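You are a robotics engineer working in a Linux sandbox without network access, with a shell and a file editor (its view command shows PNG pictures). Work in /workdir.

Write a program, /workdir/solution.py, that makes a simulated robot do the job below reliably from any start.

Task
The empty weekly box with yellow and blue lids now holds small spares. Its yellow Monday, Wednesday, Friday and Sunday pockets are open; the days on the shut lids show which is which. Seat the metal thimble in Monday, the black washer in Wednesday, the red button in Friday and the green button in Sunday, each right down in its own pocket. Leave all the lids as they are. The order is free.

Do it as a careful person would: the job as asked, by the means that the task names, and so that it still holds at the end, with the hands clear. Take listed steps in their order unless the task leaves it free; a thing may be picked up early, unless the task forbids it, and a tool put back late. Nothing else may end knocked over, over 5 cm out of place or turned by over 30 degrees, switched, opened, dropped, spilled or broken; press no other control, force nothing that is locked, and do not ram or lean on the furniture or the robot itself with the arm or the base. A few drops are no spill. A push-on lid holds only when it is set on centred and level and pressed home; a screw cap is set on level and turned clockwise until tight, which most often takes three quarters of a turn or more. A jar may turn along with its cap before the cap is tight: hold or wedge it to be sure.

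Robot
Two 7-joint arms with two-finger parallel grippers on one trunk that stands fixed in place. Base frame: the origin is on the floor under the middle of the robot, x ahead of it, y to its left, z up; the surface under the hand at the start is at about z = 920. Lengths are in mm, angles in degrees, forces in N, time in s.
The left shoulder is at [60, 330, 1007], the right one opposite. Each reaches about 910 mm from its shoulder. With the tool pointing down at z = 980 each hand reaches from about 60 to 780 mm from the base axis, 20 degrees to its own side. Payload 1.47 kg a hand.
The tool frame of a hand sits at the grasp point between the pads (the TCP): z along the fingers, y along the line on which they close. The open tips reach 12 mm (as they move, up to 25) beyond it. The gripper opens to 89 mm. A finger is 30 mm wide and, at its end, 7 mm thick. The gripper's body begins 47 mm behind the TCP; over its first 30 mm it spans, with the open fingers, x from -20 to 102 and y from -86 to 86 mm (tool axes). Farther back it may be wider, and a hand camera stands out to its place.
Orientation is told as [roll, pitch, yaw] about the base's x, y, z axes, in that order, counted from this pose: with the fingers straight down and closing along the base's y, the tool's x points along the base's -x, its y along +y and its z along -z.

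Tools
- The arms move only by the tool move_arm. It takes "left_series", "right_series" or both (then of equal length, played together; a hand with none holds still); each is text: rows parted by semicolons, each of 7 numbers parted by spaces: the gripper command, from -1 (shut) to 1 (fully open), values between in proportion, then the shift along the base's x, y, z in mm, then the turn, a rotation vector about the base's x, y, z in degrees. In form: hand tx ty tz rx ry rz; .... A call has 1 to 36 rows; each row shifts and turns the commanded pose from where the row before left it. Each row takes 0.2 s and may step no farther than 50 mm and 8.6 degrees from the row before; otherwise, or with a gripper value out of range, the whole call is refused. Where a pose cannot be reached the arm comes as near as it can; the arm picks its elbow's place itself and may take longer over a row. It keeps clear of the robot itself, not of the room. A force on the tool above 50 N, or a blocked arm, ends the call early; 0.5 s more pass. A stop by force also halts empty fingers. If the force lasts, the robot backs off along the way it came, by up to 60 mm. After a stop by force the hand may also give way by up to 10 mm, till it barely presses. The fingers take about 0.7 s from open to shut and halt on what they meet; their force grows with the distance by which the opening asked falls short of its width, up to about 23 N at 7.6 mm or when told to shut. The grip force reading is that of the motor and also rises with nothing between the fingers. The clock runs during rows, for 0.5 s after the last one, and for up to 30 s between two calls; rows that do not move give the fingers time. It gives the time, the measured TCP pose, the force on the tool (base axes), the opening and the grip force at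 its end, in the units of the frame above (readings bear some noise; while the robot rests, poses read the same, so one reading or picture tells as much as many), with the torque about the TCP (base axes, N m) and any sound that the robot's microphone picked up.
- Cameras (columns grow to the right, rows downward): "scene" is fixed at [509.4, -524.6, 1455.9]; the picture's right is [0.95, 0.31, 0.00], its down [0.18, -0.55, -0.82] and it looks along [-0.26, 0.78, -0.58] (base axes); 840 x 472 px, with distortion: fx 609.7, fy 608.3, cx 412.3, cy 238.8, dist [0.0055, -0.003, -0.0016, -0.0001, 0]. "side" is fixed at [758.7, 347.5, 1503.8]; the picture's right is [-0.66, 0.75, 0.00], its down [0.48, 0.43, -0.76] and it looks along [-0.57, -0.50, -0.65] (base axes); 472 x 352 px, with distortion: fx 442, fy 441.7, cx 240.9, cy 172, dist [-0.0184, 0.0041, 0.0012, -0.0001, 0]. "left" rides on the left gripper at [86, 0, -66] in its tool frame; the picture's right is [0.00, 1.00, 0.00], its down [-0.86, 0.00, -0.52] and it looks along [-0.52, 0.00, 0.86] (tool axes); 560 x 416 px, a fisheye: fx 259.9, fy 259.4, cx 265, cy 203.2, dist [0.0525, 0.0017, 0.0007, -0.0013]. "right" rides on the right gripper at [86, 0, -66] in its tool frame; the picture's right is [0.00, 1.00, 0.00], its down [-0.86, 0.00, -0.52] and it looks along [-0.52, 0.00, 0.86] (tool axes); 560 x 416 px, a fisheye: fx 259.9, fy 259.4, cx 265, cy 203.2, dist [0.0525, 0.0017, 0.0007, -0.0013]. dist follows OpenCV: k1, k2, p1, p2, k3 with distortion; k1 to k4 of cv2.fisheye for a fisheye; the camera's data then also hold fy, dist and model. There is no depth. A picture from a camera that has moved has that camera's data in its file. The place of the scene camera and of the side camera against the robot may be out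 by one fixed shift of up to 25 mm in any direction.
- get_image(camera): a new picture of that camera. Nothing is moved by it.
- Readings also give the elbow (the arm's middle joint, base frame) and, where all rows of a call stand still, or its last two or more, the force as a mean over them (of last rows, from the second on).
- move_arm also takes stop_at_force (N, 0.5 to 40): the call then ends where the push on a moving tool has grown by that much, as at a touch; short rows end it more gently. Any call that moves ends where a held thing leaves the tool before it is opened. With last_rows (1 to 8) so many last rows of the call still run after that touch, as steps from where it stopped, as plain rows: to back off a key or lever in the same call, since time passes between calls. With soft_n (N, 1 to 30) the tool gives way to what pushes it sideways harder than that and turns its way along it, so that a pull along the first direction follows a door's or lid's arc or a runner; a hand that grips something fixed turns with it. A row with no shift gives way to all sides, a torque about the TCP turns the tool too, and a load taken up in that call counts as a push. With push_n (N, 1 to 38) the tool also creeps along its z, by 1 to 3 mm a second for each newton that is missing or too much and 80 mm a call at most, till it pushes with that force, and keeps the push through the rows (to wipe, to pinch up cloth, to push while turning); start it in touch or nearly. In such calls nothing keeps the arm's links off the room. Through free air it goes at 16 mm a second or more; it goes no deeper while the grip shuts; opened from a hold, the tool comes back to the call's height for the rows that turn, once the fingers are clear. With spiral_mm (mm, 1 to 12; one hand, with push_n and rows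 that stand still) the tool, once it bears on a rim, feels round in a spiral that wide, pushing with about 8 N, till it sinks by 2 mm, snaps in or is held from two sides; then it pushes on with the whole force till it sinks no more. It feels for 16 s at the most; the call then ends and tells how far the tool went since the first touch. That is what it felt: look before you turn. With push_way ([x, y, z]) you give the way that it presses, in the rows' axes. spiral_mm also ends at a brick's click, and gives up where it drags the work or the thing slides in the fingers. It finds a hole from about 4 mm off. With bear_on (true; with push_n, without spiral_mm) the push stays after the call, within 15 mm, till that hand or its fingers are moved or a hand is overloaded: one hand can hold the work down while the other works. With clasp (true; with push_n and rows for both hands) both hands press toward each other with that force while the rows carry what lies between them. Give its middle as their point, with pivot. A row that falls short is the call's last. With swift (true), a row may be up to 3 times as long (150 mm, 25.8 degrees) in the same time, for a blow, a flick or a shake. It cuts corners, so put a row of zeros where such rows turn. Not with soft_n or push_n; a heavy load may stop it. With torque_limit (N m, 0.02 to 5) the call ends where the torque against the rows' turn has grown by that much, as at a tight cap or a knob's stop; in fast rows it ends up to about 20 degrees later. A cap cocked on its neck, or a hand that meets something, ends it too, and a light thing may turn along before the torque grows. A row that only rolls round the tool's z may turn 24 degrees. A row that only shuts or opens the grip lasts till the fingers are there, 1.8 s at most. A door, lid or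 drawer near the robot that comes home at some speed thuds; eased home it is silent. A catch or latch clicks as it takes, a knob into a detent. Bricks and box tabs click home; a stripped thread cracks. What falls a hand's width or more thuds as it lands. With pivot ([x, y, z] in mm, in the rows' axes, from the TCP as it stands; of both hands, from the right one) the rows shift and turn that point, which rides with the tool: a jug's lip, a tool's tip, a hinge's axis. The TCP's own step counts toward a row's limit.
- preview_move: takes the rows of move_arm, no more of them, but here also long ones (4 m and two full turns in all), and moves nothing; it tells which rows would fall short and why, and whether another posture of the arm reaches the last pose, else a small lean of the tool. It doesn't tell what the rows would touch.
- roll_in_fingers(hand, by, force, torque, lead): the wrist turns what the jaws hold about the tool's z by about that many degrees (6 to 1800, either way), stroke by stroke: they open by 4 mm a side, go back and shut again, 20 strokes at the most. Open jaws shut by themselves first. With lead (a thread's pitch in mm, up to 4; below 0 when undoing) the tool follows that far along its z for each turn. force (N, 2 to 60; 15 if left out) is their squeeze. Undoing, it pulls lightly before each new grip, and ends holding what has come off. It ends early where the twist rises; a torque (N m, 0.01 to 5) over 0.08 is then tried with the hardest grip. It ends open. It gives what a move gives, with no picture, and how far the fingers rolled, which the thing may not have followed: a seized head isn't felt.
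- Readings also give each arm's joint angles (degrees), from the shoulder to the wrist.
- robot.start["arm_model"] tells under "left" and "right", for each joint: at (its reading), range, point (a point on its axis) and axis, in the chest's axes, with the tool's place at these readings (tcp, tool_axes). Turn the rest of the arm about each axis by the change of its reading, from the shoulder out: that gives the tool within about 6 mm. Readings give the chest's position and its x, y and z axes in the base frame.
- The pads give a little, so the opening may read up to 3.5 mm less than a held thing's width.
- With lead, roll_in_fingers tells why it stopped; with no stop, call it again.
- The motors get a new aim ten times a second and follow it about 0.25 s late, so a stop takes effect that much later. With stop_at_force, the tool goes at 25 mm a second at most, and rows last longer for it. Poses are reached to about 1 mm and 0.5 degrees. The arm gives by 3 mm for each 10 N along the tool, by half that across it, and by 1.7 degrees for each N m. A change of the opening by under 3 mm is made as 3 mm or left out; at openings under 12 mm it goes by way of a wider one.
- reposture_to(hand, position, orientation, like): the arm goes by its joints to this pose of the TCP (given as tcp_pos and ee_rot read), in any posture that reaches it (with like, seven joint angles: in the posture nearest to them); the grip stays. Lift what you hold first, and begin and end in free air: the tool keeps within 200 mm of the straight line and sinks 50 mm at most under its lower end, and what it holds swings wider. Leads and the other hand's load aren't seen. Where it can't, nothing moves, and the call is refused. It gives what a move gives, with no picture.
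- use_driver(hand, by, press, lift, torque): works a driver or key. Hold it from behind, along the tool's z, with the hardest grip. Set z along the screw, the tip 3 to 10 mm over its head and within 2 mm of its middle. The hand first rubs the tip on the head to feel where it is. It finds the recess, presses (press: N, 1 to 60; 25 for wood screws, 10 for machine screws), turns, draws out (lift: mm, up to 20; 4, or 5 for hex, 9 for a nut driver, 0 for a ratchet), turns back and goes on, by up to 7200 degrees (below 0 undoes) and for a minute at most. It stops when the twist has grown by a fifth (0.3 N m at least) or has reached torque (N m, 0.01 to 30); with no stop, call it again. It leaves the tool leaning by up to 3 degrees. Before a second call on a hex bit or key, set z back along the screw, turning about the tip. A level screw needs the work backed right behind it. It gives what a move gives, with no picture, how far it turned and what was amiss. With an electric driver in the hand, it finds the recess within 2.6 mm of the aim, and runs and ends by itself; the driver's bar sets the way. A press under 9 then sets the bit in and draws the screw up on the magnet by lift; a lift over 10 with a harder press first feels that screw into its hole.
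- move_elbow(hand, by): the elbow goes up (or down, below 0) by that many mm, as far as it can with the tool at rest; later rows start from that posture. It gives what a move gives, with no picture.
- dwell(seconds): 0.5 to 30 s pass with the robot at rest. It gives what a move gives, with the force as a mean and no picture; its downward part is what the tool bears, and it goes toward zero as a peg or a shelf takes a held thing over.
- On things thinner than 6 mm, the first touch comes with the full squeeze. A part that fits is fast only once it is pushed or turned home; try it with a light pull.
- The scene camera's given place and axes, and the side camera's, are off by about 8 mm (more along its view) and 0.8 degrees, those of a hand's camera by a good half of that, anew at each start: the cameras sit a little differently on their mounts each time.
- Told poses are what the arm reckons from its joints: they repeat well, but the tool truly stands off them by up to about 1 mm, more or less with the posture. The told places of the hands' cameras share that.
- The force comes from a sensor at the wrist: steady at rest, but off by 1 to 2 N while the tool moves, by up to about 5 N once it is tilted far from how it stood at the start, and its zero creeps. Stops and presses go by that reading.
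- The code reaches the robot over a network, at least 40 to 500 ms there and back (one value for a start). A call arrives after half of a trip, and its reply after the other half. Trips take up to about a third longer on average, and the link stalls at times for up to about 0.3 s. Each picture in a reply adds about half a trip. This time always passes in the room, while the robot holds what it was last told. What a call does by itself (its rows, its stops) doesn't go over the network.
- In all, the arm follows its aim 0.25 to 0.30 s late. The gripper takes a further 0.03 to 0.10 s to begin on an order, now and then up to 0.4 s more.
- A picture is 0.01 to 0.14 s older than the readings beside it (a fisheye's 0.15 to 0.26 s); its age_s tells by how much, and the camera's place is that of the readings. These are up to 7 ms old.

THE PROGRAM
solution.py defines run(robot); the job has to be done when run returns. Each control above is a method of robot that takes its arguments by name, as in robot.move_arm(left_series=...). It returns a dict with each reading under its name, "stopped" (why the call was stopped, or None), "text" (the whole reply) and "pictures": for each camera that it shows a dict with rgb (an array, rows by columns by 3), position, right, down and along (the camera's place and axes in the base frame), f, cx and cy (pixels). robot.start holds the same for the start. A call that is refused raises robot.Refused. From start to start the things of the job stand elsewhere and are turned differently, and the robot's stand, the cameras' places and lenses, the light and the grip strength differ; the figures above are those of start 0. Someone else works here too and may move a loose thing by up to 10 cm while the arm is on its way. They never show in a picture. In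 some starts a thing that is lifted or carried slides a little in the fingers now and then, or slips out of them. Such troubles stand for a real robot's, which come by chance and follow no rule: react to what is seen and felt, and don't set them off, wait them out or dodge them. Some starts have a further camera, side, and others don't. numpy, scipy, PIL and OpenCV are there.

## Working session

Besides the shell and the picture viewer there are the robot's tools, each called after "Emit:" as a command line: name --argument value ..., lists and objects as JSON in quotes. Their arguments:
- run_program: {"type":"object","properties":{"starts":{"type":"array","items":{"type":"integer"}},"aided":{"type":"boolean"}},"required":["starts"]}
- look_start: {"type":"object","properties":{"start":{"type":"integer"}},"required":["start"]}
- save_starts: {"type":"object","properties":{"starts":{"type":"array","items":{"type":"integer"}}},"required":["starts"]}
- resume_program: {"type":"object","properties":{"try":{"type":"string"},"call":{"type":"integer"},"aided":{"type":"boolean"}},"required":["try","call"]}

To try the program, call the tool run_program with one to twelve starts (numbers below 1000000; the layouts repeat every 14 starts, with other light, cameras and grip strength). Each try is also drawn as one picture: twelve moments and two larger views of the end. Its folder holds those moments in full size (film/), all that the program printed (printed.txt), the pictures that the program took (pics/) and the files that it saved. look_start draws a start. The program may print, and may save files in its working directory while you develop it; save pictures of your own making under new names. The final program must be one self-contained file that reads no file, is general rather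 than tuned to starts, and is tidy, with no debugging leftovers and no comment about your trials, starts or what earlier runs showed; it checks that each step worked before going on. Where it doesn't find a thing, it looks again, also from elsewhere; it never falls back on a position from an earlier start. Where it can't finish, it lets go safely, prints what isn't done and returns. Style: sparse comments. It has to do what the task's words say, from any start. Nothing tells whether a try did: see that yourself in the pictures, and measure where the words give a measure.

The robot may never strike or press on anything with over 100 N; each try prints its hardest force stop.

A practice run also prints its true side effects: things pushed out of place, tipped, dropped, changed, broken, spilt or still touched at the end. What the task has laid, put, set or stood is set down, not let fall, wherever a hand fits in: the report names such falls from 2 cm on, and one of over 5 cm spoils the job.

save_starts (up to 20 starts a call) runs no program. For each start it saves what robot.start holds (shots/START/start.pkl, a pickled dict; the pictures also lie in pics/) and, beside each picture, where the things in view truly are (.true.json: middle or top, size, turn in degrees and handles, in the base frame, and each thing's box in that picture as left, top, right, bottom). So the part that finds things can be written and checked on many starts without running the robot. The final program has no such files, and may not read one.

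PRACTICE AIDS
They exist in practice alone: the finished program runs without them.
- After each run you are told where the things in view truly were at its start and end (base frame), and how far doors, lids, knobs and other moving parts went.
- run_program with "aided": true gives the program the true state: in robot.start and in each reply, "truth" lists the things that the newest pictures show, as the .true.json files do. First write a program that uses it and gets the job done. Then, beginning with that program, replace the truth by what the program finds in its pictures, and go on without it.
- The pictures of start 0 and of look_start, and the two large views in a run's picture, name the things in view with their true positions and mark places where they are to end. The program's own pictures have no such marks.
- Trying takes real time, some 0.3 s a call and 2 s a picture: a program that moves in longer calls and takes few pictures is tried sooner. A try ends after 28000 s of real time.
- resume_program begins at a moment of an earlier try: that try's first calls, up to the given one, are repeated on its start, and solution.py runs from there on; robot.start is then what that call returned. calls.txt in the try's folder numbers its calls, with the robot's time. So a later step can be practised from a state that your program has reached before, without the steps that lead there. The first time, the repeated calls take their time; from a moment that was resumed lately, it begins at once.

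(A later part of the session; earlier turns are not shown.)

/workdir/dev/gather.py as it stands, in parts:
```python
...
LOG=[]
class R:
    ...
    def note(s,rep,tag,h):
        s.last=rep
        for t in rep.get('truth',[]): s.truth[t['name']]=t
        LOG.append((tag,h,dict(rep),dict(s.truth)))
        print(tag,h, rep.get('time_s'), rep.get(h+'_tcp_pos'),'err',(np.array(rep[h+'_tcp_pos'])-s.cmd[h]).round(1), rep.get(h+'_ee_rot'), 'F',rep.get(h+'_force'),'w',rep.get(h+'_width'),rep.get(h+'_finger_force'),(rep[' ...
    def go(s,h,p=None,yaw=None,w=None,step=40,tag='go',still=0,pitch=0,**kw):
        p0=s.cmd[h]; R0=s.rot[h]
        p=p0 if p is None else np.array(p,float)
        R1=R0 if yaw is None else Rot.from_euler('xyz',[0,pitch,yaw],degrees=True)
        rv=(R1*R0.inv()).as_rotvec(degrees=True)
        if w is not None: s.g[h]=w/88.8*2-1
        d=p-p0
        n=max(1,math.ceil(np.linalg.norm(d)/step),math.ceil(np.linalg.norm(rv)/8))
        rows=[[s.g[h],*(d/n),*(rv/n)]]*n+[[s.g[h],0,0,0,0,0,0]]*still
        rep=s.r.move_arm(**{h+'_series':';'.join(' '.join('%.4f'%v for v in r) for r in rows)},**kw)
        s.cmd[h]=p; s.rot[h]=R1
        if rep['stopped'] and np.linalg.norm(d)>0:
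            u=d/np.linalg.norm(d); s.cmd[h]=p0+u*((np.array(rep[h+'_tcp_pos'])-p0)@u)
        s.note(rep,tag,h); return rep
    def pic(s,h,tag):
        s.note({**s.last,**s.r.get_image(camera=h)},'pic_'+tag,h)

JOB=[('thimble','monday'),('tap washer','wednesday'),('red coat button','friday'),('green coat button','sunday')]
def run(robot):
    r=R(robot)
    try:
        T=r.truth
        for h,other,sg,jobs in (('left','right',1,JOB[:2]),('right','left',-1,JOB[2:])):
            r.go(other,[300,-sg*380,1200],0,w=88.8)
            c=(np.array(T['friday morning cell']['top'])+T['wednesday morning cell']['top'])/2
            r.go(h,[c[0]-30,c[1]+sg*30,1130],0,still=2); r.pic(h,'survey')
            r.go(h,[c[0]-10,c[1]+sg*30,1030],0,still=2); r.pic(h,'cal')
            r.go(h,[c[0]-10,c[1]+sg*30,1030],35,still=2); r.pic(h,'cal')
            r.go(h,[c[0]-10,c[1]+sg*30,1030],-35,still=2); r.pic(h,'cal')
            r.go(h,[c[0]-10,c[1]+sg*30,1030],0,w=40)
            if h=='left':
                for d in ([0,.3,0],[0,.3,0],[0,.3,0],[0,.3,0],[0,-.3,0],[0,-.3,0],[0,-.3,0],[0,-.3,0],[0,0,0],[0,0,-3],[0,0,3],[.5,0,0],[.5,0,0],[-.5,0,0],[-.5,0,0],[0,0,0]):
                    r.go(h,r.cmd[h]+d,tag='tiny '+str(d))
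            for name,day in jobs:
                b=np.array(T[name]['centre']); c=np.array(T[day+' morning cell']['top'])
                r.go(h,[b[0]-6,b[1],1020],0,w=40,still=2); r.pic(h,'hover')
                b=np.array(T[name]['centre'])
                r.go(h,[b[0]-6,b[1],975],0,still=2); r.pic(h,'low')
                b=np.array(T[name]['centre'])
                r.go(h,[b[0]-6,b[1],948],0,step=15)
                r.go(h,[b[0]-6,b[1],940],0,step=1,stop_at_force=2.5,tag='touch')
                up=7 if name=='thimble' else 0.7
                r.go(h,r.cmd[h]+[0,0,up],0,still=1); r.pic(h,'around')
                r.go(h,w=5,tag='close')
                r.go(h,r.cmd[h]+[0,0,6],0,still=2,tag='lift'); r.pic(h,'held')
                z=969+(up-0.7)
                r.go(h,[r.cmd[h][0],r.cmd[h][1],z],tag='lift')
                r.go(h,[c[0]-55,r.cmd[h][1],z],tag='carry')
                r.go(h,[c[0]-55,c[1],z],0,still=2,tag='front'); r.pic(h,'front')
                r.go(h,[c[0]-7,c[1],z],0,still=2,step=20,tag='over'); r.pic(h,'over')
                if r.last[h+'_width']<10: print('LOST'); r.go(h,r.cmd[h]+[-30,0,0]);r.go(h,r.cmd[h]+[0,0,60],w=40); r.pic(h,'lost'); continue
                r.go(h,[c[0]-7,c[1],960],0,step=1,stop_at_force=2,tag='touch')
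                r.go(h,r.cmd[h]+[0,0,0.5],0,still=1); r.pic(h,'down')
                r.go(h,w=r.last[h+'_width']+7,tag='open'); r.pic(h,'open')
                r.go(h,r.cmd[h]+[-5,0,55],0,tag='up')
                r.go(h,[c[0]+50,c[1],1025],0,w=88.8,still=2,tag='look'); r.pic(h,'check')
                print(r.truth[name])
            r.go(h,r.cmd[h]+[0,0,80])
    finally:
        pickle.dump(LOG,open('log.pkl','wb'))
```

View /tmp/a.png

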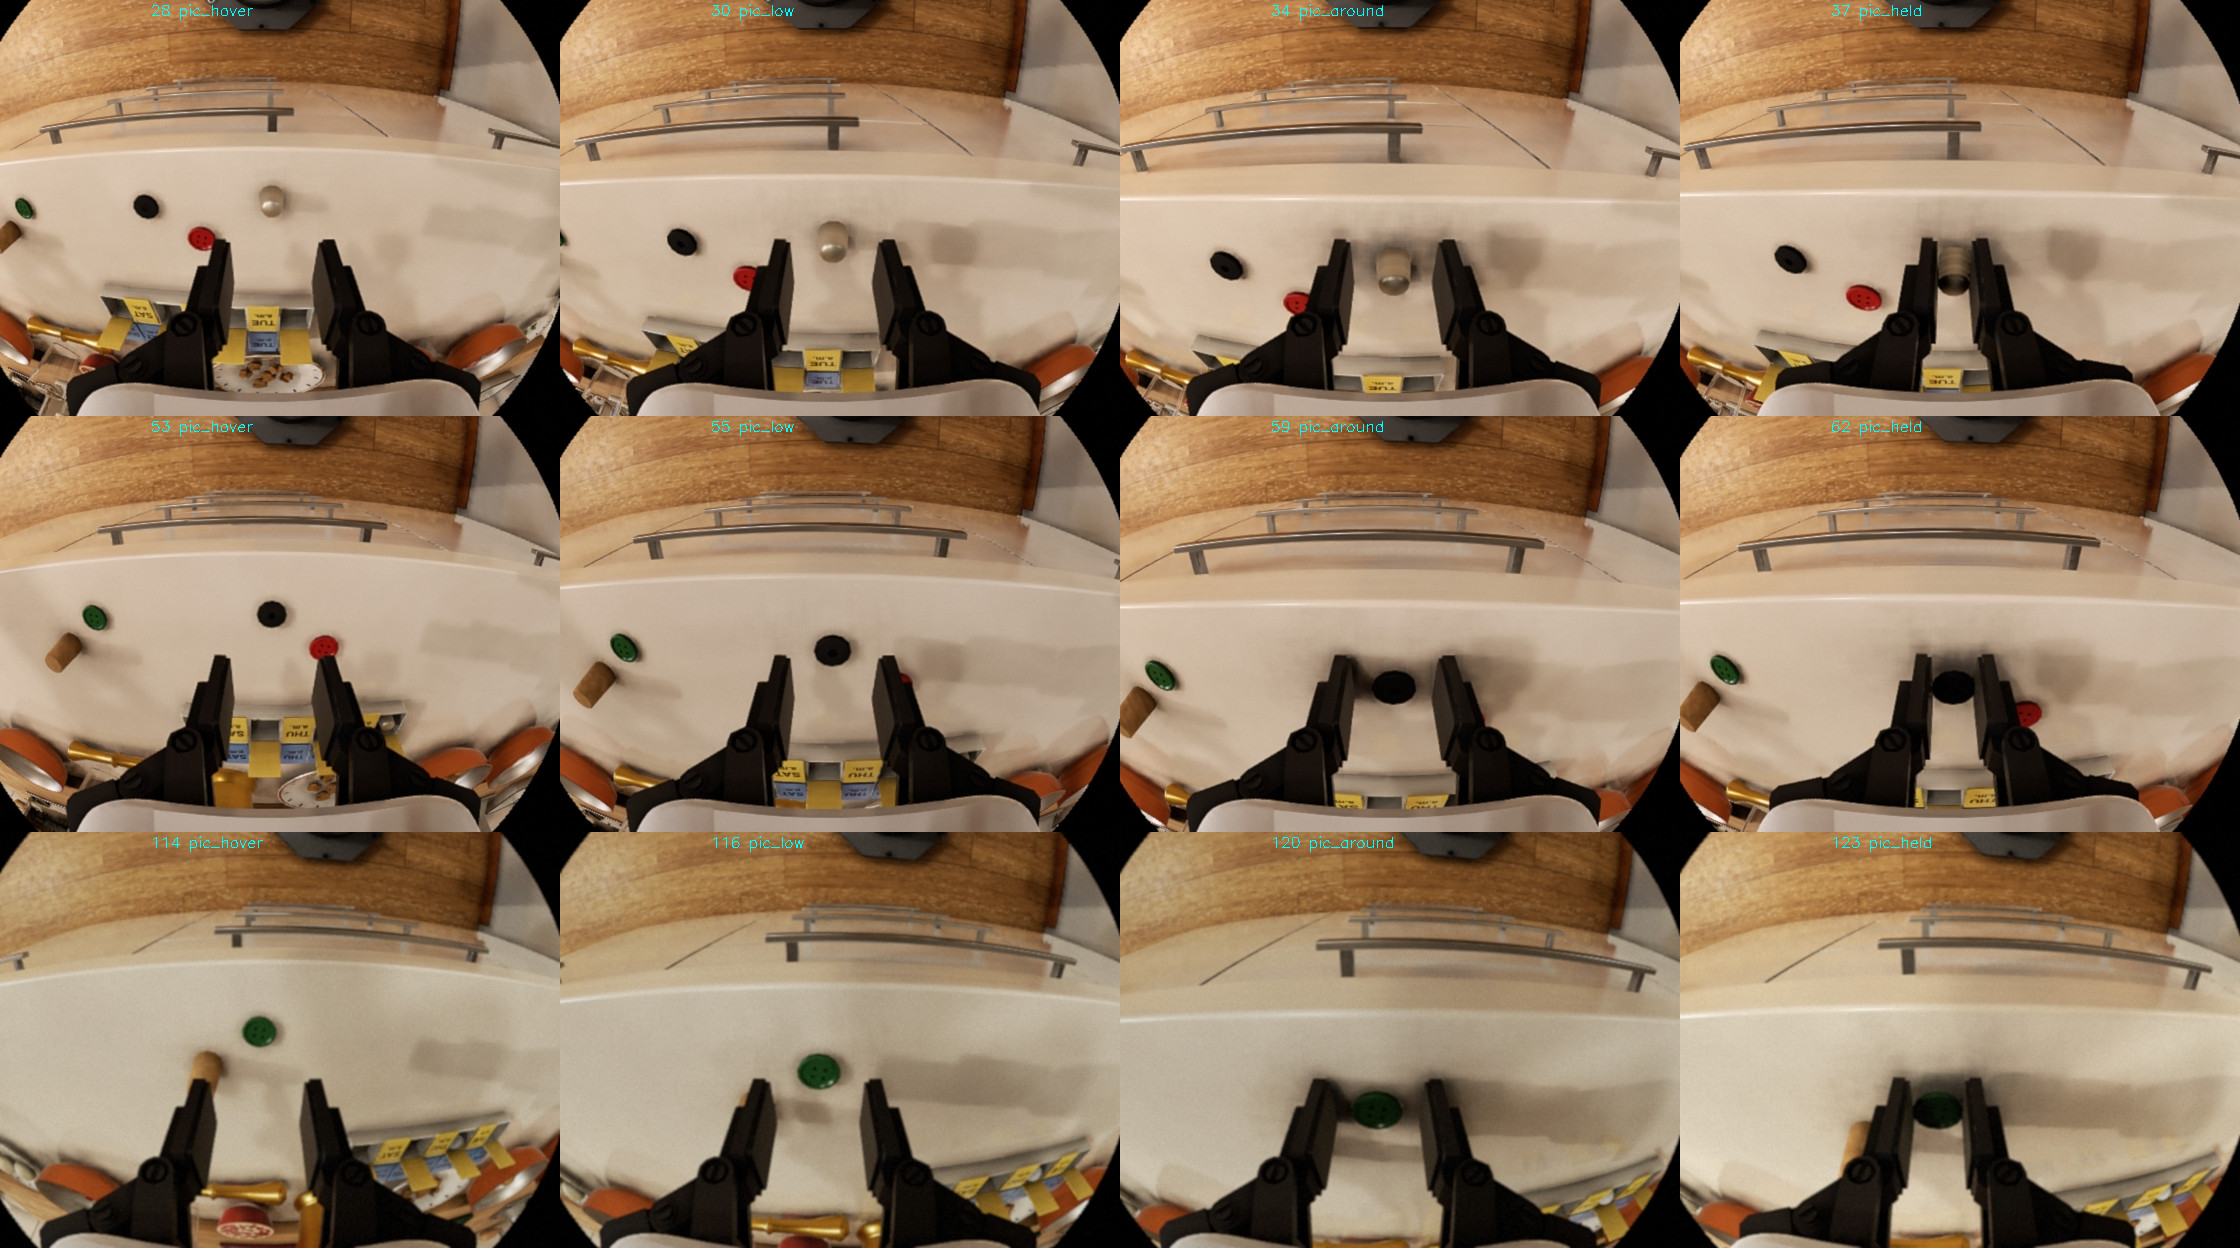

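```bash
cd /workdir; python3 - <<'E'
s=open('dev/gather.py').read()
a=s.index("def run(robot):")
s=s[:a]+'''def run(robot):
    r=R(robot)
    try:
        T=r.truth
        for h,other,sg,jobs in (('left','right',1,JOB[:2]),('right','left',-1,JOB[2:])):
            r.go(other,[300,-sg*380,1150],0,w=88.8)
            c=(np.array(T['friday morning cell']['top'])+T['wednesday morning cell']['top'])/2
            if h=='left':
                for q in ([618,-20,1105],[600,-100,950],[500,0,950]):
                    p=robot.preview_move(left_series='1 %.1f %.1f %.1f 0 0 0'%tuple(np.array(q)-r.cmd[h])); print('PREVIEW',{k:v for k,v in p.items() if k!='truth'})
            r.go(h,[c[0]-30,c[1]+sg*60,1100],0,still=1); r.pic(h,'survey')
            r.go(h,[c[0]-10,c[1]+sg*20,1020],30*sg*-1,still=1); r.pic(h,'cal')
            r.go(h,[c[0]-10,c[1]+sg*20,1020],60*sg,still=1); r.pic(h,'cal')
            r.go(h,[c[0]-30,c[1]+sg*20,1030],0,pitch=-20,still=1); r.pic(h,'cal')
            for name,day in jobs:
              for attempt in range(3):
                b=np.array(T[name]['centre'])
                if name=='thimble':
                    r.go(h,[b[0]+60,b[1],1020],0,w=88.8,still=1); r.pic(h,'above')
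                r.go(h,[b[0]-6,b[1],1020],0,w=38,still=1); r.pic(h,'hover')
                b=np.array(T[name]['centre'])
                r.go(h,[b[0]-6,b[1],975],0,still=1); r.pic(h,'low')
                b=np.array(T[name]['centre']); c=np.array(T[day+' morning cell']['top'])
                if b[2]>935: break
                r.go(h,[b[0]-6,b[1],948],0,step=15)
                r.go(h,[b[0]-6,b[1],940],0,step=1,stop_at_force=2.5,tag='touch')
                zt=r.cmd[h][2]
                up=8 if name=='thimble' else 1.0
                r.go(h,r.cmd[h]+[0,0,up],0)
                r.go(h,w=5,tag='close')
                r.go(h,r.cmd[h]+[0,0,15],0,still=1,tag='lift'); r.pic(h,'held')
                z=zt+24+up
                r.go(h,[r.cmd[h][0],r.cmd[h][1],z+12],tag='lift')
                r.go(h,[c[0]-70,r.cmd[h][1],z+12],tag='carry',step=30)
                r.go(h,[c[0]-70,c[1],z+12],tag='carry',step=30)
                r.go(h,[c[0]-60,c[1],z],0,still=1,tag='front'); r.pic(h,'front')
                if r.last[h+'_width']>12:
                    r.go(h,[c[0]-7,c[1],z],0,still=1,step=20,tag='over'); r.pic(h,'over')
                if r.last[h+'_width']<12:
                    print('LOST',name,r.truth[name]); r.go(h,r.cmd[h]+[-30,0,0]);r.go(h,r.cmd[h]+[0,0,100],w=88); r.pic(h,'lost'); print(r.truth[name]); continue
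                r.go(h,[c[0]-7,c[1],zt+22.3+(1.5 if name=='thimble' else 0)],0,step=1,stop_at_force=2,tag='down')
                r.go(h,w=r.last[h+'_width']+6,tag='open')
                r.go(h,r.cmd[h]+[-5,0,55],0,tag='up')
                r.go(h,[c[0]+40,c[1],1020],0,w=88.8,still=1,tag='look'); r.pic(h,'check')
                print('RESULT',r.truth[name],r.truth[day+' morning cell'])
                break
            r.go(h,r.cmd[h]+[-60,0,30])
    finally:
        pickle.dump(LOG,open('log.pkl','wb'))
'''
s=s.replace("        s.note(rep,tag,h); return rep","        if np.linalg.norm(s.cmd[h]-rep[h+'_tcp_pos'])>3: print('RESYNC',rep['text'].split('\\n')[-1]); s.cmd[h]=np.array(rep[h+'_tcp_pos'])\n        s.note(rep,tag,h); return rep")
s=s.replace("        print(tag,h, rep.get('time_s')","        if not tag.startswith('pic'): say(tag,h, rep.get('time_s')")
s=s.replace("LOG=[]","LOG=[]\nOUT=open('out.txt','w')\ndef say(*a): print(*a,file=OUT,flush=True)")
open('dev/gather.py','w').write(s)
E
cp dev/gather.py solution.py
```

```text
(no output)
```

Emit:
run_program --starts '[1,3,8,10]' --aided true

```text
start 1: the program ran to its end; ended at 112 s after 113 calls; force stops 0; side effects: none; picture: runs/005_start1/film.png
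truly, at the start (base frame, mm): thimble middle [425.0, 266.0, 930.0], turned 46.0 degrees; monday morning cell top [469.0, 146.0, 922.0], turned -90.0 degrees; tap washer middle [356.0, 12.0, 922.0], turned 59.0 degrees; wednesday morning cell top [469.0, 82.0, 922.0], turned -90.0 degrees; red coat button middle [342.0, 171.0, 922.0], turned 39.0 degrees; friday morning cell top [469.0, 18.0, 922.0], turned -90.0 degrees; green coat button middle [396.0, -31.0, 922.0], turned 47.0 degrees; sunday morning cell top [469.0, -46.0, 922.0], turned -90.0 degrees; monday morning lid middle [485.0, 146.0, 960.0], turned to 85.0 degrees (shut 0.0, open 85.0); sunday morning lid middle [485.0, -46.0, 960.0], turned to 85.0 degrees (shut 0.0, open 85.0); friday morning lid middle [485.0, 18.0, 960.0], turned to 85.0 degrees (shut 0.0, open 85.0); tuesday morning lid middle [467.0, 114.0, 939.0], turned to -0.0 degrees (shut 0.0, open 85.0); wednesday morning lid middle [485.0, 82.0, 960.0], turned to 85.0 degrees (shut 0.0, open 85.0); saturday morning lid middle [467.0, -14.0, 939.0], turned to -0.0 degrees (shut 0.0, open 85.0); bottle cork middle [380.0, -170.0, 937.0], turned -90.0 degrees; monday evening lid middle [514.0, 146.0, 939.0], turned to -0.0 degrees (shut 0.0, open 85.0)
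truly, at the end (base frame, mm): thimble middle [466.0, 148.0, 932.0], turned 46.0 degrees; monday morning cell top [469.0, 146.0, 922.0], turned -90.0 degrees; tap washer middle [468.0, 83.0, 924.0], turned 62.0 degrees; wednesday morning cell top [469.0, 82.0, 922.0], turned -90.0 degrees; red coat button middle [468.0, 18.0, 924.0], turned 41.0 degrees; friday morning cell top [469.0, 18.0, 922.0], turned -90.0 degrees; green coat button middle [469.0, -48.0, 924.0], turned 45.0 degrees; sunday morning cell top [469.0, -46.0, 922.0], turned -90.0 degrees; sunday morning lid middle [485.0, -46.0, 960.0], turned to 85.0 degrees (shut 0.0, open 85.0); friday morning lid middle [485.0, 18.0, 960.0], turned to 85.0 degrees (shut 0.0, open 85.0); saturday morning lid middle [466.0, -14.0, 939.0], turned to -0.0 degrees (shut 0.0, open 85.0); sunday evening lid middle [513.0, -46.0, 939.0], turned to -0.0 degrees (shut 0.0, open 85.0); saturday evening lid middle [513.0, -14.0, 939.0], turned to -0.0 degrees (shut 0.0, open 85.0); friday evening lid middle [513.0, 18.0, 939.0], turned to -0.0 degrees (shut 0.0, open 85.0); thursday morning lid middle [466.0, 50.0, 939.0], turned to -0.0 degrees (shut 0.0, open 85.0); thursday evening lid middle [513.0, 50.0, 939.0], turned to -0.0 degrees (shut 0.0, open 85.0)
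truly, parts that move: monday morning lid turns from 0 (shut) to 85 (open) degrees: 85 at the start, 85 to 85 on the way, 85 at the end; sunday morning lid turns from 0 (shut) to 85 (open) degrees: 85 at the start, 85 to 85 on the way, 85 at the end; friday morning lid turns from 0 (shut) to 85 (open) degrees: 85 at the start, 85 to 85 on the way, 85 at the end; tuesday morning lid turns from 0 (shut) to 85 (open) degrees: -0 at the start, -0 to -0 on the way, -0 at the end; wednesday morning lid turns from 0 (shut) to 85 (open) degrees: 85 at the start, 85 to 85 on the way, 85 at the end; saturday morning lid turns from 0 (shut) to 85 (open) degrees: -0 at the start, -0 to -0 on the way, -0 at the end; monday evening lid turns from 0 (shut) to 85 (open) degrees: -0 at the start, -0 to -0 on the way, -0 at the end; tuesday evening lid turns from 0 (shut) to 85 (open) degrees: -0 at the start, -0 to -0 on the way, -0 at the end
PREVIEW {'stopped': None, 'text': 'left hand would fall short: row 1 (row 1: the arm is stretched; short by 39.0 mm and 0.0 degrees; no clear posture reaches the last pose from here; it does with the tool turned by [0.0, -30.0, 0.0] degrees about the base axes)', 'left hand would fall short': 'row 1 (row 1: the arm is stretched; short by 39.0 mm and 0.0 degrees; no clear posture reaches the last pose from here; it does with the tool turned by [0.0, -30.0, 0.0] degrees about the base axes)', 'pictures': {}}
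PREVIEW {'stopped': None, 'text': 'every row is in reach', 'every row is in reach': '', 'pictures': {}}
PREVIEW {'stopped': None, 'text': 'every row is in reach', 'every row is in reach': '', 'pictures': {}}
RESULT {'name': 'thimble', 'centre': [466.0, 148.0, 932.0], 'size': [19.0, 19.0, 21.0], 'yaw': 46.0, 'tilt': 0, 'foot_top_z': [922.0, 943.0]} {'name': 'monday morning cell', 'top': [469.0, 146.0, 922.0], 'size': [28.0, 32.0], 'yaw': -90.0}
RESULT {'name': 'tap washer', 'centre': [468.0, 83.0, 924.0], 'size': [22.0, 22.0, 4.0], 'yaw': 62.0, 'tilt': 0, 'foot_top_z': [922.0, 926.0]} {'name': 'wednesday morning cell', 'top': [469.0, 82.0, 922.0], 'size': [28.0, 32.0], 'yaw': -90.0}
RESULT {'name': 'red coat button', 'centre': [468.0, 18.0, 924.0], 'size': [25.0, 25.0, 4.0], 'yaw': 41.0, 'tilt': 0, 'foot_top_z': [922.0, 926.0]} {'name': 'friday morning cell', 'top': [469.0, 18.0, 922.0], 'size': [28.0, 32.0], 'yaw': -90.0}
RESULT {'name': 'green coat button', 'centre': [469.0, -48.0, 924.0], 'size': [25.0, 25.0, 4.0], 'yaw': 45.0, 'tilt': 0, 'foot_top_z': [922.0, 926.0]} {'name': 'sunday morning cell', 'top': [469.0, -46.0, 922.0], 'size': [28.0, 32.0], 'yaw': -90.0}

start 3: the program ran to its end; ended at 124 s after 113 calls; force stops 0; side effects: none; picture: runs/005_start3/film.png
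truly, at the start (base frame, mm): thimble middle [395.0, 44.0, 930.0], turned -156.0 degrees; monday morning cell top [519.0, 46.0, 922.0], turned -90.0 degrees; tap washer middle [363.0, -104.0, 922.0], turned -62.0 degrees; wednesday morning cell top [519.0, -18.0, 922.0], turned -90.0 degrees; red coat button middle [397.0, -19.0, 922.0], turned 17.0 degrees; friday morning cell top [519.0, -82.0, 922.0], turned -90.0 degrees; green coat button middle [369.0, -230.0, 922.0], turned 37.0 degrees; sunday morning cell top [519.0, -146.0, 922.0], turned -90.0 degrees; bottle cork middle [430.0, -270.0, 937.0], turned -90.0 degrees; monday morning lid middle [535.0, 46.0, 960.0], turned to 85.0 degrees (shut 0.0, open 85.0); tuesday morning lid middle [517.0, 14.0, 939.0], turned to -0.0 degrees (shut 0.0, open 85.0); sunday morning lid middle [535.0, -146.0, 960.0], turned to 85.0 degrees (shut 0.0, open 85.0); wednesday morning lid middle [535.0, -18.0, 960.0], turned to 85.0 degrees (shut 0.0, open 85.0); saturday morning lid middle [516.0, -114.0, 939.0], turned to -0.0 degrees (shut 0.0, open 85.0); monday evening lid middle [564.0, 46.0, 939.0], turned to -0.0 degrees (shut 0.0, open 85.0); friday morning lid middle [535.0, -82.0, 960.0], turned to 85.0 degrees (shut 0.0, open 85.0)
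truly, at the end (base frame, mm): thimble middle [519.0, 43.0, 932.0], turned -149.0 degrees; monday morning cell top [519.0, 46.0, 922.0], turned -90.0 degrees; tap washer middle [519.0, -17.0, 924.0], turned -63.0 degrees; wednesday morning cell top [519.0, -18.0, 922.0], turned -90.0 degrees; red coat button middle [518.0, -84.0, 924.0], turned 17.0 degrees; friday morning cell top [519.0, -82.0, 922.0], turned -90.0 degrees; green coat button middle [519.0, -149.0, 924.0], turned 37.0 degrees; sunday morning cell top [519.0, -146.0, 922.0], turned -90.0 degrees; sunday morning lid middle [535.0, -146.0, 960.0], turned to 85.0 degrees (shut 0.0, open 85.0); friday morning lid middle [535.0, -82.0, 960.0], turned to 85.0 degrees (shut 0.0, open 85.0); saturday morning lid middle [516.0, -114.0, 939.0], turned to -0.0 degrees (shut 0.0, open 85.0); sunday evening lid middle [563.0, -146.0, 939.0], turned to -0.0 degrees (shut 0.0, open 85.0); saturday evening lid middle [563.0, -114.0, 939.0], turned to -0.0 degrees (shut 0.0, open 85.0); friday evening lid middle [563.0, -82.0, 939.0], turned to -0.0 degrees (shut 0.0, open 85.0); thursday morning lid middle [516.0, -50.0, 939.0], turned to -0.0 degrees (shut 0.0, open 85.0); thursday evening lid middle [563.0, -50.0, 939.0], turned to -0.0 degrees (shut 0.0, open 85.0)
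truly, parts that move: monday morning lid turns from 0 (shut) to 85 (open) degrees: 85 at the start, 85 to 85 on the way, 85 at the end; tuesday morning lid turns from 0 (shut) to 85 (open) degrees: -0 at the start, -0 to -0 on the way, -0 at the end; sunday morning lid turns from 0 (shut) to 85 (open) degrees: 85 at the start, 85 to 85 on the way, 85 at the end; wednesday morning lid turns from 0 (shut) to 85 (open) degrees: 85 at the start, 85 to 85 on the way, 85 at the end; saturday morning lid turns from 0 (shut) to 85 (open) degrees: -0 at the start, -0 to -0 on the way, -0 at the end; monday evening lid turns from 0 (shut) to 85 (open) degrees: -0 at the start, -0 to -0 on the way, -0 at the end; friday morning lid turns from 0 (shut) to 85 (open) degrees: 85 at the start, 85 to 85 on the way, 85 at the end; tuesday evening lid turns from 0 (shut) to 85 (open) degrees: -0 at the start, -0 to -0 on the way, -0 at the end
PREVIEW {'stopped': None, 'text': 'left hand would fall short: row 1 (row 1: the arm is stretched; short by 41.0 mm and 0.0 degrees; no clear posture reaches the last pose from here; it does with the tool turned by [0.0, -30.0, 0.0] degrees about the base axes)', 'left hand would fall short': 'row 1 (row 1: the arm is stretched; short by 41.0 mm and 0.0 degrees; no clear posture reaches the last pose from here; it does with the tool turned by [0.0, -30.0, 0.0] degrees about the base axes)', 'pictures': {}}
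PREVIEW {'stopped': None, 'text': 'every row is in reach', 'every row is in reach': '', 'pictures': {}}
PREVIEW {'stopped': None, 'text': 'every row is in reach', 'every row is in reach': '', 'pictures': {}}
RESULT {'name': 'thimble', 'centre': [519.0, 43.0, 932.0], 'size': [19.0, 19.0, 21.0], 'yaw': -149.0, 'tilt': 0, 'foot_top_z': [922.0, 943.0]} {'name': 'monday morning cell', 'top': [519.0, 46.0, 922.0], 'size': [28.0, 32.0], 'yaw': -90.0}
RESULT {'name': 'tap washer', 'centre': [519.0, -17.0, 924.0], 'size': [22.0, 22.0, 4.0], 'yaw': -63.0, 'tilt': 0, 'foot_top_z': [922.0, 926.0]} {'name': 'wednesday morning cell', 'top': [519.0, -18.0, 922.0], 'size': [28.0, 32.0], 'yaw': -90.0}
RESULT {'name': 'red coat button', 'centre': [518.0, -84.0, 924.0], 'size': [25.0, 25.0, 4.0], 'yaw': 17.0, 'tilt': 0, 'foot_top_z': [922.0, 926.0]} {'name': 'friday morning cell', 'top': [519.0, -82.0, 922.0], 'size': [28.0, 32.0], 'yaw': -90.0}
RESULT {'name': 'green coat button', 'centre': [519.0, -149.0, 924.0], 'size': [25.0, 25.0, 4.0], 'yaw': 37.0, 'tilt': 0, 'foot_top_z': [922.0, 926.0]} {'name': 'sunday morning cell', 'top': [519.0, -146.0, 922.0], 'size': [28.0, 32.0], 'yaw': -90.0}

start 8: the program ran to its end; ended at 128 s after 131 calls; force stops 0; side effects: none; picture: runs/005_start8/film.png
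truly, at the start (base frame, mm): thimble middle [380.0, 230.0, 930.0], turned -4.0 degrees; monday morning cell top [469.0, 96.0, 922.0], turned -90.0 degrees; tap washer middle [330.0, -44.0, 922.0], turned -168.0 degrees; wednesday morning cell top [469.0, 32.0, 922.0], turned -90.0 degrees; red coat button middle [335.0, 48.0, 922.0], turned 39.0 degrees; friday morning cell top [469.0, -32.0, 922.0], turned -90.0 degrees; green coat button middle [415.0, -105.0, 922.0], turned -117.0 degrees; sunday morning cell top [469.0, -96.0, 922.0], turned -90.0 degrees; monday morning lid middle [485.0, 96.0, 960.0], turned to 85.0 degrees (shut 0.0, open 85.0); tuesday morning lid middle [467.0, 64.0, 939.0], turned to -0.0 degrees (shut 0.0, open 85.0); wednesday morning lid middle [485.0, 32.0, 960.0], turned to 85.0 degrees (shut 0.0, open 85.0); monday evening lid middle [514.0, 96.0, 939.0], turned to -0.0 degrees (shut 0.0, open 85.0); tuesday evening lid middle [514.0, 64.0, 939.0], turned to -0.0 degrees (shut 0.0, open 85.0); sunday morning lid middle [485.0, -96.0, 960.0], turned to 85.0 degrees (shut 0.0, open 85.0); bottle cork middle [380.0, -220.0, 937.0], turned -90.0 degrees; thursday morning lid middle [467.0, 0.0, 939.0], turned to -0.0 degrees (shut 0.0, open 85.0)
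truly, at the end (base frame, mm): thimble middle [463.0, 99.0, 932.0], turned -9.0 degrees; monday morning cell top [469.0, 96.0, 922.0], turned -90.0 degrees; tap washer middle [468.0, 33.0, 924.0], turned -171.0 degrees; wednesday morning cell top [469.0, 32.0, 922.0], turned -90.0 degrees; red coat button middle [469.0, -32.0, 924.0], turned 41.0 degrees; friday morning cell top [469.0, -32.0, 922.0], turned -90.0 degrees; green coat button middle [467.0, -99.0, 924.0], turned -118.0 degrees; sunday morning cell top [469.0, -96.0, 922.0], turned -90.0 degrees; sunday morning lid middle [485.0, -96.0, 960.0], turned to 85.0 degrees (shut 0.0, open 85.0); friday morning lid middle [485.0, -32.0, 960.0], turned to 85.0 degrees (shut 0.0, open 85.0); saturday morning lid middle [466.0, -64.0, 939.0], turned to -0.0 degrees (shut 0.0, open 85.0); sunday evening lid middle [513.0, -96.0, 939.0], turned to -0.0 degrees (shut 0.0, open 85.0); saturday evening lid middle [513.0, -64.0, 939.0], turned to -0.0 degrees (shut 0.0, open 85.0); friday evening lid middle [513.0, -32.0, 939.0], turned to -0.0 degrees (shut 0.0, open 85.0); thursday morning lid middle [466.0, 0.0, 939.0], turned to -0.0 degrees (shut 0.0, open 85.0); thursday evening lid middle [513.0, 0.0, 939.0], turned to -0.0 degrees (shut 0.0, open 85.0)
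truly, parts that move: monday morning lid turns from 0 (shut) to 85 (open) degrees: 85 at the start, 85 to 85 on the way, 85 at the end; tuesday morning lid turns from 0 (shut) to 85 (open) degrees: -0 at the start, -0 to -0 on the way, -0 at the end; wednesday morning lid turns from 0 (shut) to 85 (open) degrees: 85 at the start, 85 to 85 on the way, 85 at the end; monday evening lid turns from 0 (shut) to 85 (open) degrees: -0 at the start, -0 to -0 on the way, -0 at the end; tuesday evening lid turns from 0 (shut) to 85 (open) degrees: -0 at the start, -0 to -0 on the way, -0 at the end; sunday morning lid turns from 0 (shut) to 85 (open) degrees: 85 at the start, 85 to 85 on the way, 85 at the end; thursday morning lid turns from 0 (shut) to 85 (open) degrees: -0 at the start, -0 to -0 on the way, -0 at the end; wednesday evening lid turns from 0 (shut) to 85 (open) degrees: -0 at the start, -0 to -0 on the way, -0 at the end
PREVIEW {'stopped': None, 'text': 'left hand would fall short: row 1 (row 1: the arm is stretched; short by 44.0 mm and 0.0 degrees; no clear posture reaches the last pose from here; it does with the tool turned by [0.0, -30.0, 0.0] degrees about the base axes)', 'left hand would fall short': 'row 1 (row 1: the arm is stretched; short by 44.0 mm and 0.0 degrees; no clear posture reaches the last pose from here; it does with the tool turned by [0.0, -30.0, 0.0] degrees about the base axes)', 'pictures': {}}
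PREVIEW {'stopped': None, 'text': 'every row is in reach', 'every row is in reach': '', 'pictures': {}}
PREVIEW {'stopped': None, 'text': 'every row is in reach', 'every row is in reach': '', 'pictures': {}}
RESULT {'name': 'thimble', 'centre': [463.0, 99.0, 932.0], 'size': [19.0, 19.0, 21.0], 'yaw': -9.0, 'tilt': 0, 'foot_top_z': [922.0, 943.0]} {'name': 'monday morning cell', 'top': [469.0, 96.0, 922.0], 'size': [28.0, 32.0], 'yaw': -90.0}
RESULT {'name': 'tap washer', 'centre': [468.0, 33.0, 924.0], 'size': [22.0, 22.0, 4.0], 'yaw': -171.0, 'tilt': 0, 'foot_top_z': [922.0, 926.0]} {'name': 'wednesday morning cell', 'top': [469.0, 32.0, 922.0], 'size': [28.0, 32.0], 'yaw': -90.0}
RESYNC chest axes: [[1.0, 0.0, 0.0], [0.0, 1.0, 0.0], [0.0, 0.0, 1.0]]
LOST red coat button {'name': 'red coat button', 'centre': [335.0, 41.0, 922.0], 'size': [25.0, 25.0, 4.0], 'yaw': 41.0, 'tilt': 0, 'foot_top_z': [920.0, 924.0]}
{'name': 'red coat button', 'centre': [335.0, 41.0, 922.0], 'size': [25.0, 25.0, 4.0], 'yaw': 41.0, 'tilt': 0, 'foot_top_z': [920.0, 924.0]}
RESULT {'name': 'red coat button', 'centre': [469.0, -32.0, 924.0], 'size': [25.0, 25.0, 4.0], 'yaw': 41.0, 'tilt': 0, 'foot_top_z': [922.0, 926.0]} {'name': 'friday morning cell', 'top': [469.0, -32.0, 922.0], 'size': [28.0, 32.0], 'yaw': -90.0}
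RESULT {'name': 'green coat button', 'centre': [467.0, -99.0, 924.0], 'size': [25.0, 25.0, 4.0], 'yaw': -118.0, 'tilt': 0, 'foot_top_z': [922.0, 926.0]} {'name': 'sunday morning cell', 'top': [469.0, -96.0, 922.0], 'size': [28.0, 32.0], 'yaw': -90.0}

start 10: the program ran to its end; ended at 141 s after 113 calls; force stops 0; side effects: none; picture: runs/005_start10/film.png
truly, at the start (base frame, mm): thimble middle [510.0, 155.0, 930.0], turned 163.0 degrees; monday morning cell top [569.0, 146.0, 922.0], turned -90.0 degrees; tap washer middle [435.0, 8.0, 922.0], turned 55.0 degrees; wednesday morning cell top [569.0, 82.0, 922.0], turned -90.0 degrees; red coat button middle [428.0, 80.0, 922.0], turned -87.0 degrees; friday morning cell top [569.0, 18.0, 922.0], turned -90.0 degrees; green coat button middle [501.0, -13.0, 922.0], turned -79.0 degrees; sunday morning cell top [569.0, -46.0, 922.0], turned -90.0 degrees; bottle cork middle [480.0, -170.0, 937.0], turned -90.0 degrees; monday morning lid middle [585.0, 146.0, 960.0], turned to 85.0 degrees (shut 0.0, open 85.0); sunday morning lid middle [585.0, -46.0, 960.0], turned to 85.0 degrees (shut 0.0, open 85.0); tuesday morning lid middle [567.0, 114.0, 939.0], turned to -0.0 degrees (shut 0.0, open 85.0); saturday morning lid middle [566.0, -14.0, 939.0], turned to -0.0 degrees (shut 0.0, open 85.0); wednesday morning lid middle [585.0, 82.0, 960.0], turned to 85.0 degrees (shut 0.0, open 85.0); friday morning lid middle [585.0, 18.0, 960.0], turned to 85.0 degrees (shut 0.0, open 85.0); thursday morning lid middle [567.0, 50.0, 939.0], turned to -0.0 degrees (shut 0.0, open 85.0)
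truly, at the end (base frame, mm): thimble middle [567.0, 142.0, 932.0], turned 167.0 degrees; monday morning cell top [569.0, 146.0, 922.0], turned -90.0 degrees; tap washer middle [568.0, 84.0, 924.0], turned 62.0 degrees; wednesday morning cell top [569.0, 82.0, 922.0], turned -90.0 degrees; red coat button middle [568.0, 18.0, 924.0], turned -85.0 degrees; friday morning cell top [569.0, 18.0, 922.0], turned -90.0 degrees; green coat button middle [566.0, -43.0, 924.0], turned -80.0 degrees; sunday morning cell top [569.0, -46.0, 922.0], turned -90.0 degrees; sunday morning lid middle [585.0, -46.0, 960.0], turned to 85.0 degrees (shut 0.0, open 85.0); saturday morning lid middle [566.0, -14.0, 939.0], turned to -0.0 degrees (shut 0.0, open 85.0); friday morning lid middle [585.0, 18.0, 960.0], turned to 85.0 degrees (shut 0.0, open 85.0); sunday evening lid middle [613.0, -46.0, 939.0], turned to -0.0 degrees (shut 0.0, open 85.0); saturday evening lid middle [613.0, -14.0, 939.0], turned to -0.0 degrees (shut 0.0, open 85.0); friday evening lid middle [614.0, 18.0, 939.0], turned to -0.0 degrees (shut 0.0, open 85.0); thursday morning lid middle [567.0, 50.0, 939.0], turned to -0.0 degrees (shut 0.0, open 85.0); thursday evening lid middle [614.0, 50.0, 939.0], turned to -0.0 degrees (shut 0.0, open 85.0)
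truly, parts that move: monday morning lid turns from 0 (shut) to 85 (open) degrees: 85 at the start, 85 to 85 on the way, 85 at the end; sunday morning lid turns from 0 (shut) to 85 (open) degrees: 85 at the start, 85 to 85 on the way, 85 at the end; tuesday morning lid turns from 0 (shut) to 85 (open) degrees: -0 at the start, -0 to -0 on the way, -0 at the end; saturday morning lid turns from 0 (shut) to 85 (open) degrees: -0 at the start, -0 to -0 on the way, -0 at the end; wednesday morning lid turns from 0 (shut) to 85 (open) degrees: 85 at the start, 85 to 85 on the way, 85 at the end; friday morning lid turns from 0 (shut) to 85 (open) degrees: 85 at the start, 85 to 85 on the way, 85 at the end; thursday morning lid turns from 0 (shut) to 85 (open) degrees: -0 at the start, -0 to -0 on the way, -0 at the end; monday evening lid turns from 0 (shut) to 85 (open) degrees: -0 at the start, -0 to -0 on the way, -0 at the end
PREVIEW {'stopped': None, 'text': 'left hand would fall short: row 1 (row 1: the arm is stretched; short by 37.0 mm and 0.0 degrees; no clear posture reaches the last pose from here; it does with the tool turned by [0.0, -30.0, 0.0] degrees about the base axes)', 'left hand would fall short': 'row 1 (row 1: the arm is stretched; short by 37.0 mm and 0.0 degrees; no clear posture reaches the last pose from here; it does with the tool turned by [0.0, -30.0, 0.0] degrees about the base axes)', 'pictures': {}}
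PREVIEW {'stopped': None, 'text': 'every row is in reach', 'every row is in reach': '', 'pictures': {}}
PREVIEW {'stopped': None, 'text': 'every row is in reach', 'every row is in reach': '', 'pictures': {}}
RESULT {'name': 'thimble', 'centre': [567.0, 142.0, 932.0], 'size': [19.0, 19.0, 21.0], 'yaw': 167.0, 'tilt': 0, 'foot_top_z': [922.0, 943.0]} {'name': 'monday morning cell', 'top': [569.0, 146.0, 922.0], 'size': [28.0, 32.0], 'yaw': -90.0}
RESULT {'name': 'tap washer', 'centre': [568.0, 84.0, 924.0], 'size': [22.0, 22.0, 4.0], 'yaw': 62.0, 'tilt': 0, 'foot_top_z': [922.0, 926.0]} {'name': 'wednesday morning cell', 'top': [569.0, 82.0, 922.0], 'size': [28.0, 32.0], 'yaw': -90.0}
RESULT {'name': 'red coat button', 'centre': [568.0, 18.0, 924.0], 'size': [25.0, 25.0, 4.0], 'yaw': -85.0, 'tilt': 0, 'foot_top_z': [922.0, 926.0]} {'name': 'friday morning cell', 'top': [569.0, 18.0, 922.0], 'size': [28.0, 32.0], 'yaw': -90.0}
RESULT {'name': 'green coat button', 'centre': [566.0, -43.0, 924.0], 'size': [25.0, 25.0, 4.0], 'yaw': -80.0, 'tilt': 0, 'foot_top_z': [922.0, 926.0]} {'name': 'sunday morning cell', 'top': [569.0, -46.0, 922.0], 'size': [28.0, 32.0], 'yaw': -90.0}
```

```bash
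cd /workdir; python3 - <<'E'
import pickle,numpy as np
L=pickle.load(open('/workdir/runs/005_start8/log.pkl','rb'))
on=False
for i,(tag,h,rep,T) in enumerate(L):
    if h=='right' and 66<i<95:
        print(i,tag,rep['time_s'],rep['right_tcp_pos'],rep['right_ee_rot'],rep['right_width'],rep['right_force'],T['red coat button']['centre'],(rep['stopped'] or '')[:100] if not tag.startswith('pic') else '')
        extra=[k for k in rep if not k.startswith(('left_','right_','chest','time','stopped','text','pictures','truth','taken','right joints'))]
        if extra: print('    ',extra,[rep[k] for k in extra])
E
for s in 1 3 8 10; do grep -E "^(touch|down|close)" runs/005_start$s/out.txt | awk '{printf "%s %s z=%s w=%s %s| ", $1,$2,$6,$(NF>20?19:19), $21}' | sed 's/\]//g'; echo; done
```

```text
67 pic_hover 72.5 [328.5, 49.4, 1019.0] [0.1, -0.1, 0.0] 38.0 [0.0, 0.4, 0.2] [335.0, 48.0, 922.0] 
68 go 73.9 [327.9, 49.1, 973.6] [0.1, -0.1, 0.0] 38.0 [0.3, 0.0, 0.2] [335.0, 48.0, 922.0] 
69 pic_low 73.9 [327.9, 49.1, 973.6] [0.1, -0.1, 0.0] 38.0 [0.3, 0.0, 0.2] [335.0, 48.0, 922.0] 
70 go 75.1 [329.1, 49.0, 947.1] [0.1, -0.1, 0.0] 38.0 [0.3, 0.6, 0.2] [335.0, 48.0, 922.0] 
71 touch 76.9 [328.7, 49.1, 944.6] [0.1, -0.1, 0.0] 38.0 [0.0, 0.2, 0.5] [335.0, 48.0, 922.0] stopped in row 6 (right hand): the force on the tool changed by as much as was asked; the commanded 
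72 go 77.7 [328.5, 49.0, 945.6] [0.1, -0.1, 0.0] 38.0 [0.1, 0.2, 0.1] [335.0, 48.0, 922.0] 
73 close 79.0 [328.7, 49.3, 948.5] [0.2, -0.2, -0.1] 22.8 [-0.8, -0.7, 4.8] [335.0, 49.0, 924.0] 
74 lift 79.8 [328.8, 48.3, 960.3] [0.1, -0.1, 0.0] 4.0 [0.3, 0.1, 0.2] [335.0, 41.0, 922.0] stopped in row 2 (right hand): the held thing left the tool; the commanded pose is now the measured 
75 pic_held 79.8 [328.8, 48.3, 960.3] [0.1, -0.1, 0.0] 4.0 [0.3, 0.1, 0.2] [335.0, 41.0, 922.0] 
76 lift 80.8 [328.8, 48.4, 981.3] [0.2, -0.2, 0.0] 4.0 [0.3, 0.3, 0.4] [335.0, 41.0, 922.0] 
77 carry 82.1 [399.1, 48.4, 981.9] [0.1, -0.1, 0.0] 4.0 [0.0, 0.0, 0.2] [335.0, 41.0, 922.0] 
78 carry 83.3 [398.9, -32.9, 981.6] [0.2, -0.1, 0.0] 4.0 [-0.3, 0.3, 0.2] [335.0, 41.0, 922.0] 
79 front 84.4 [409.1, -32.6, 969.5] [0.1, -0.1, -0.1] 4.0 [0.1, -0.1, 0.2] [335.0, 41.0, 922.0] 
80 pic_front 84.4 [409.1, -32.6, 969.5] [0.1, -0.1, -0.1] 4.0 [0.1, -0.1, 0.2] [335.0, 41.0, 922.0] 
81 go 85.4 [378.7, -32.7, 969.1] [0.1, -0.2, 0.0] 4.0 [0.4, 0.1, 0.0] [335.0, 41.0, 922.0] 
82 go 86.6 [378.5, -33.2, 1069.6] [0.2, -0.3, 0.0] 88.4 [0.2, -0.2, 0.0] [335.0, 41.0, 922.0] 
83 pic_lost 86.6 [378.5, -33.2, 1069.6] [0.2, -0.3, 0.0] 88.4 [0.2, -0.2, 0.0] [335.0, 41.0, 922.0] 
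84 go 88.3 [328.2, 40.0, 1019.8] [0.1, -0.1, 0.0] 38.0 [0.3, 0.0, 0.3] [335.0, 41.0, 922.0] 
85 pic_hover 88.3 [328.2, 40.0, 1019.8] [0.1, -0.1, 0.0] 38.0 [0.3, 0.0, 0.3] [335.0, 41.0, 922.0] 
86 go 89.7 [328.6, 39.5, 975.3] [0.1, -0.1, -0.1] 38.0 [0.0, 0.0, 0.3] [335.0, 41.0, 922.0] 
87 pic_low 89.7 [328.6, 39.5, 975.3] [0.1, -0.1, -0.1] 38.0 [0.0, 0.0, 0.3] [335.0, 41.0, 922.0] 
88 go 91.1 [328.8, 39.8, 947.6] [0.1, -0.1, -0.1] 38.0 [0.2, 0.0, 0.4] [335.0, 41.0, 922.0] 
89 touch 93.0 [328.8, 40.4, 944.4] [0.1, -0.1, -0.1] 38.0 [-0.1, -0.1, 0.9] [335.0, 41.0, 922.0] stopped in row 7 (right hand): the force on the tool changed by as much as was asked; the commanded 
90 go 93.9 [328.7, 40.1, 945.6] [0.1, -0.1, -0.1] 38.0 [0.3, 0.4, 0.3] [335.0, 41.0, 922.0] 
91 close 94.9 [328.7, 40.1, 945.7] [0.1, -0.2, -0.1] 24.4 [0.1, 0.2, 0.5] [335.0, 41.0, 922.0] 
92 lift 96.0 [328.5, 39.4, 960.8] [0.1, -0.1, -0.1] 24.4 [0.1, 0.6, 0.2] [334.0, 40.0, 937.0] 
93 pic_held 96.0 [328.5, 39.4, 960.8] [0.1, -0.1, -0.1] 24.4 [0.1, 0.6, 0.2] [334.0, 40.0, 937.0] 
94 lift 97.0 [329.2, 39.3, 981.7] [0.1, -0.1, -0.1] 24.4 [0.6, 0.4, 0.2] [335.0, 40.0, 958.0] 
touch left z=944.5 w=w 0.1| close left z=952.5 w=w 21.4| down left z=968.3 w=w 20.8| touch left z=944.6 w=w 0.1| close left z=945.6 w=w 21.1| down left z=966.2 w=w 20.4| touch right z=944.5 w=w 0.3| close right z=945.7 w=24.5 [| down right z=966.7 w=w 21.2| touch right z=944.3 w=w 0.4| close right z=945.5 w=24.5 [| down right z=966.9 w=w 20.8| 
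touch left z=944.9 w=w 0.0| close left z=952.9 w=w 27.2| down left z=968.3 w=w 27.3| touch left z=944.9 w=w 0.7| close left z=946.2 w=21.6 [| down left z=967.4 w=21.6 [| touch right z=943.7 w=w 0.1| close right z=944.7 w=w 28.1| down right z=965.9 w=w 27.9| touch right z=943.5 w=w 0.1| close right z=944.6 w=24.5 [| down right z=966.3 w=w 28.1| 
touch left z=944.3 w=0.1 38.0| close left z=952.4 w=16.4 [| down left z=968.0 w=w 21.4| touch left z=943.9 w=w 0.1| close left z=944.7 w=w 22.0| down left z=966.5 w=21.6 [| touch right z=944.6 w=w 0.1| close right z=948.5 w=22.8 [| touch right z=944.4 w=w 0.0| close right z=945.7 w=24.4 [| down right z=966.4 w=24.4 [| touch right z=944.2 w=w 0.0| close right z=945.5 w=24.4 [| down right z=966.9 w=24.4 [| 
touch left z=944.4 w=w 0.0| close left z=952.6 w=16.4 [| down left z=967.9 w=w 22.6| touch left z=944.5 w=w 0.1| close left z=945.3 w=22.1 [| down left z=967.0 w=22.1 [| touch right z=944.6 w=37.7 stopped| close right z=945.7 w=w 23.8| down right z=967.5 w=w 24.4| touch right z=944.7 w=0.5 38.0| close right z=945.7 w=0.1 24.4| down right z=966.6 w=w 23.7| 
```

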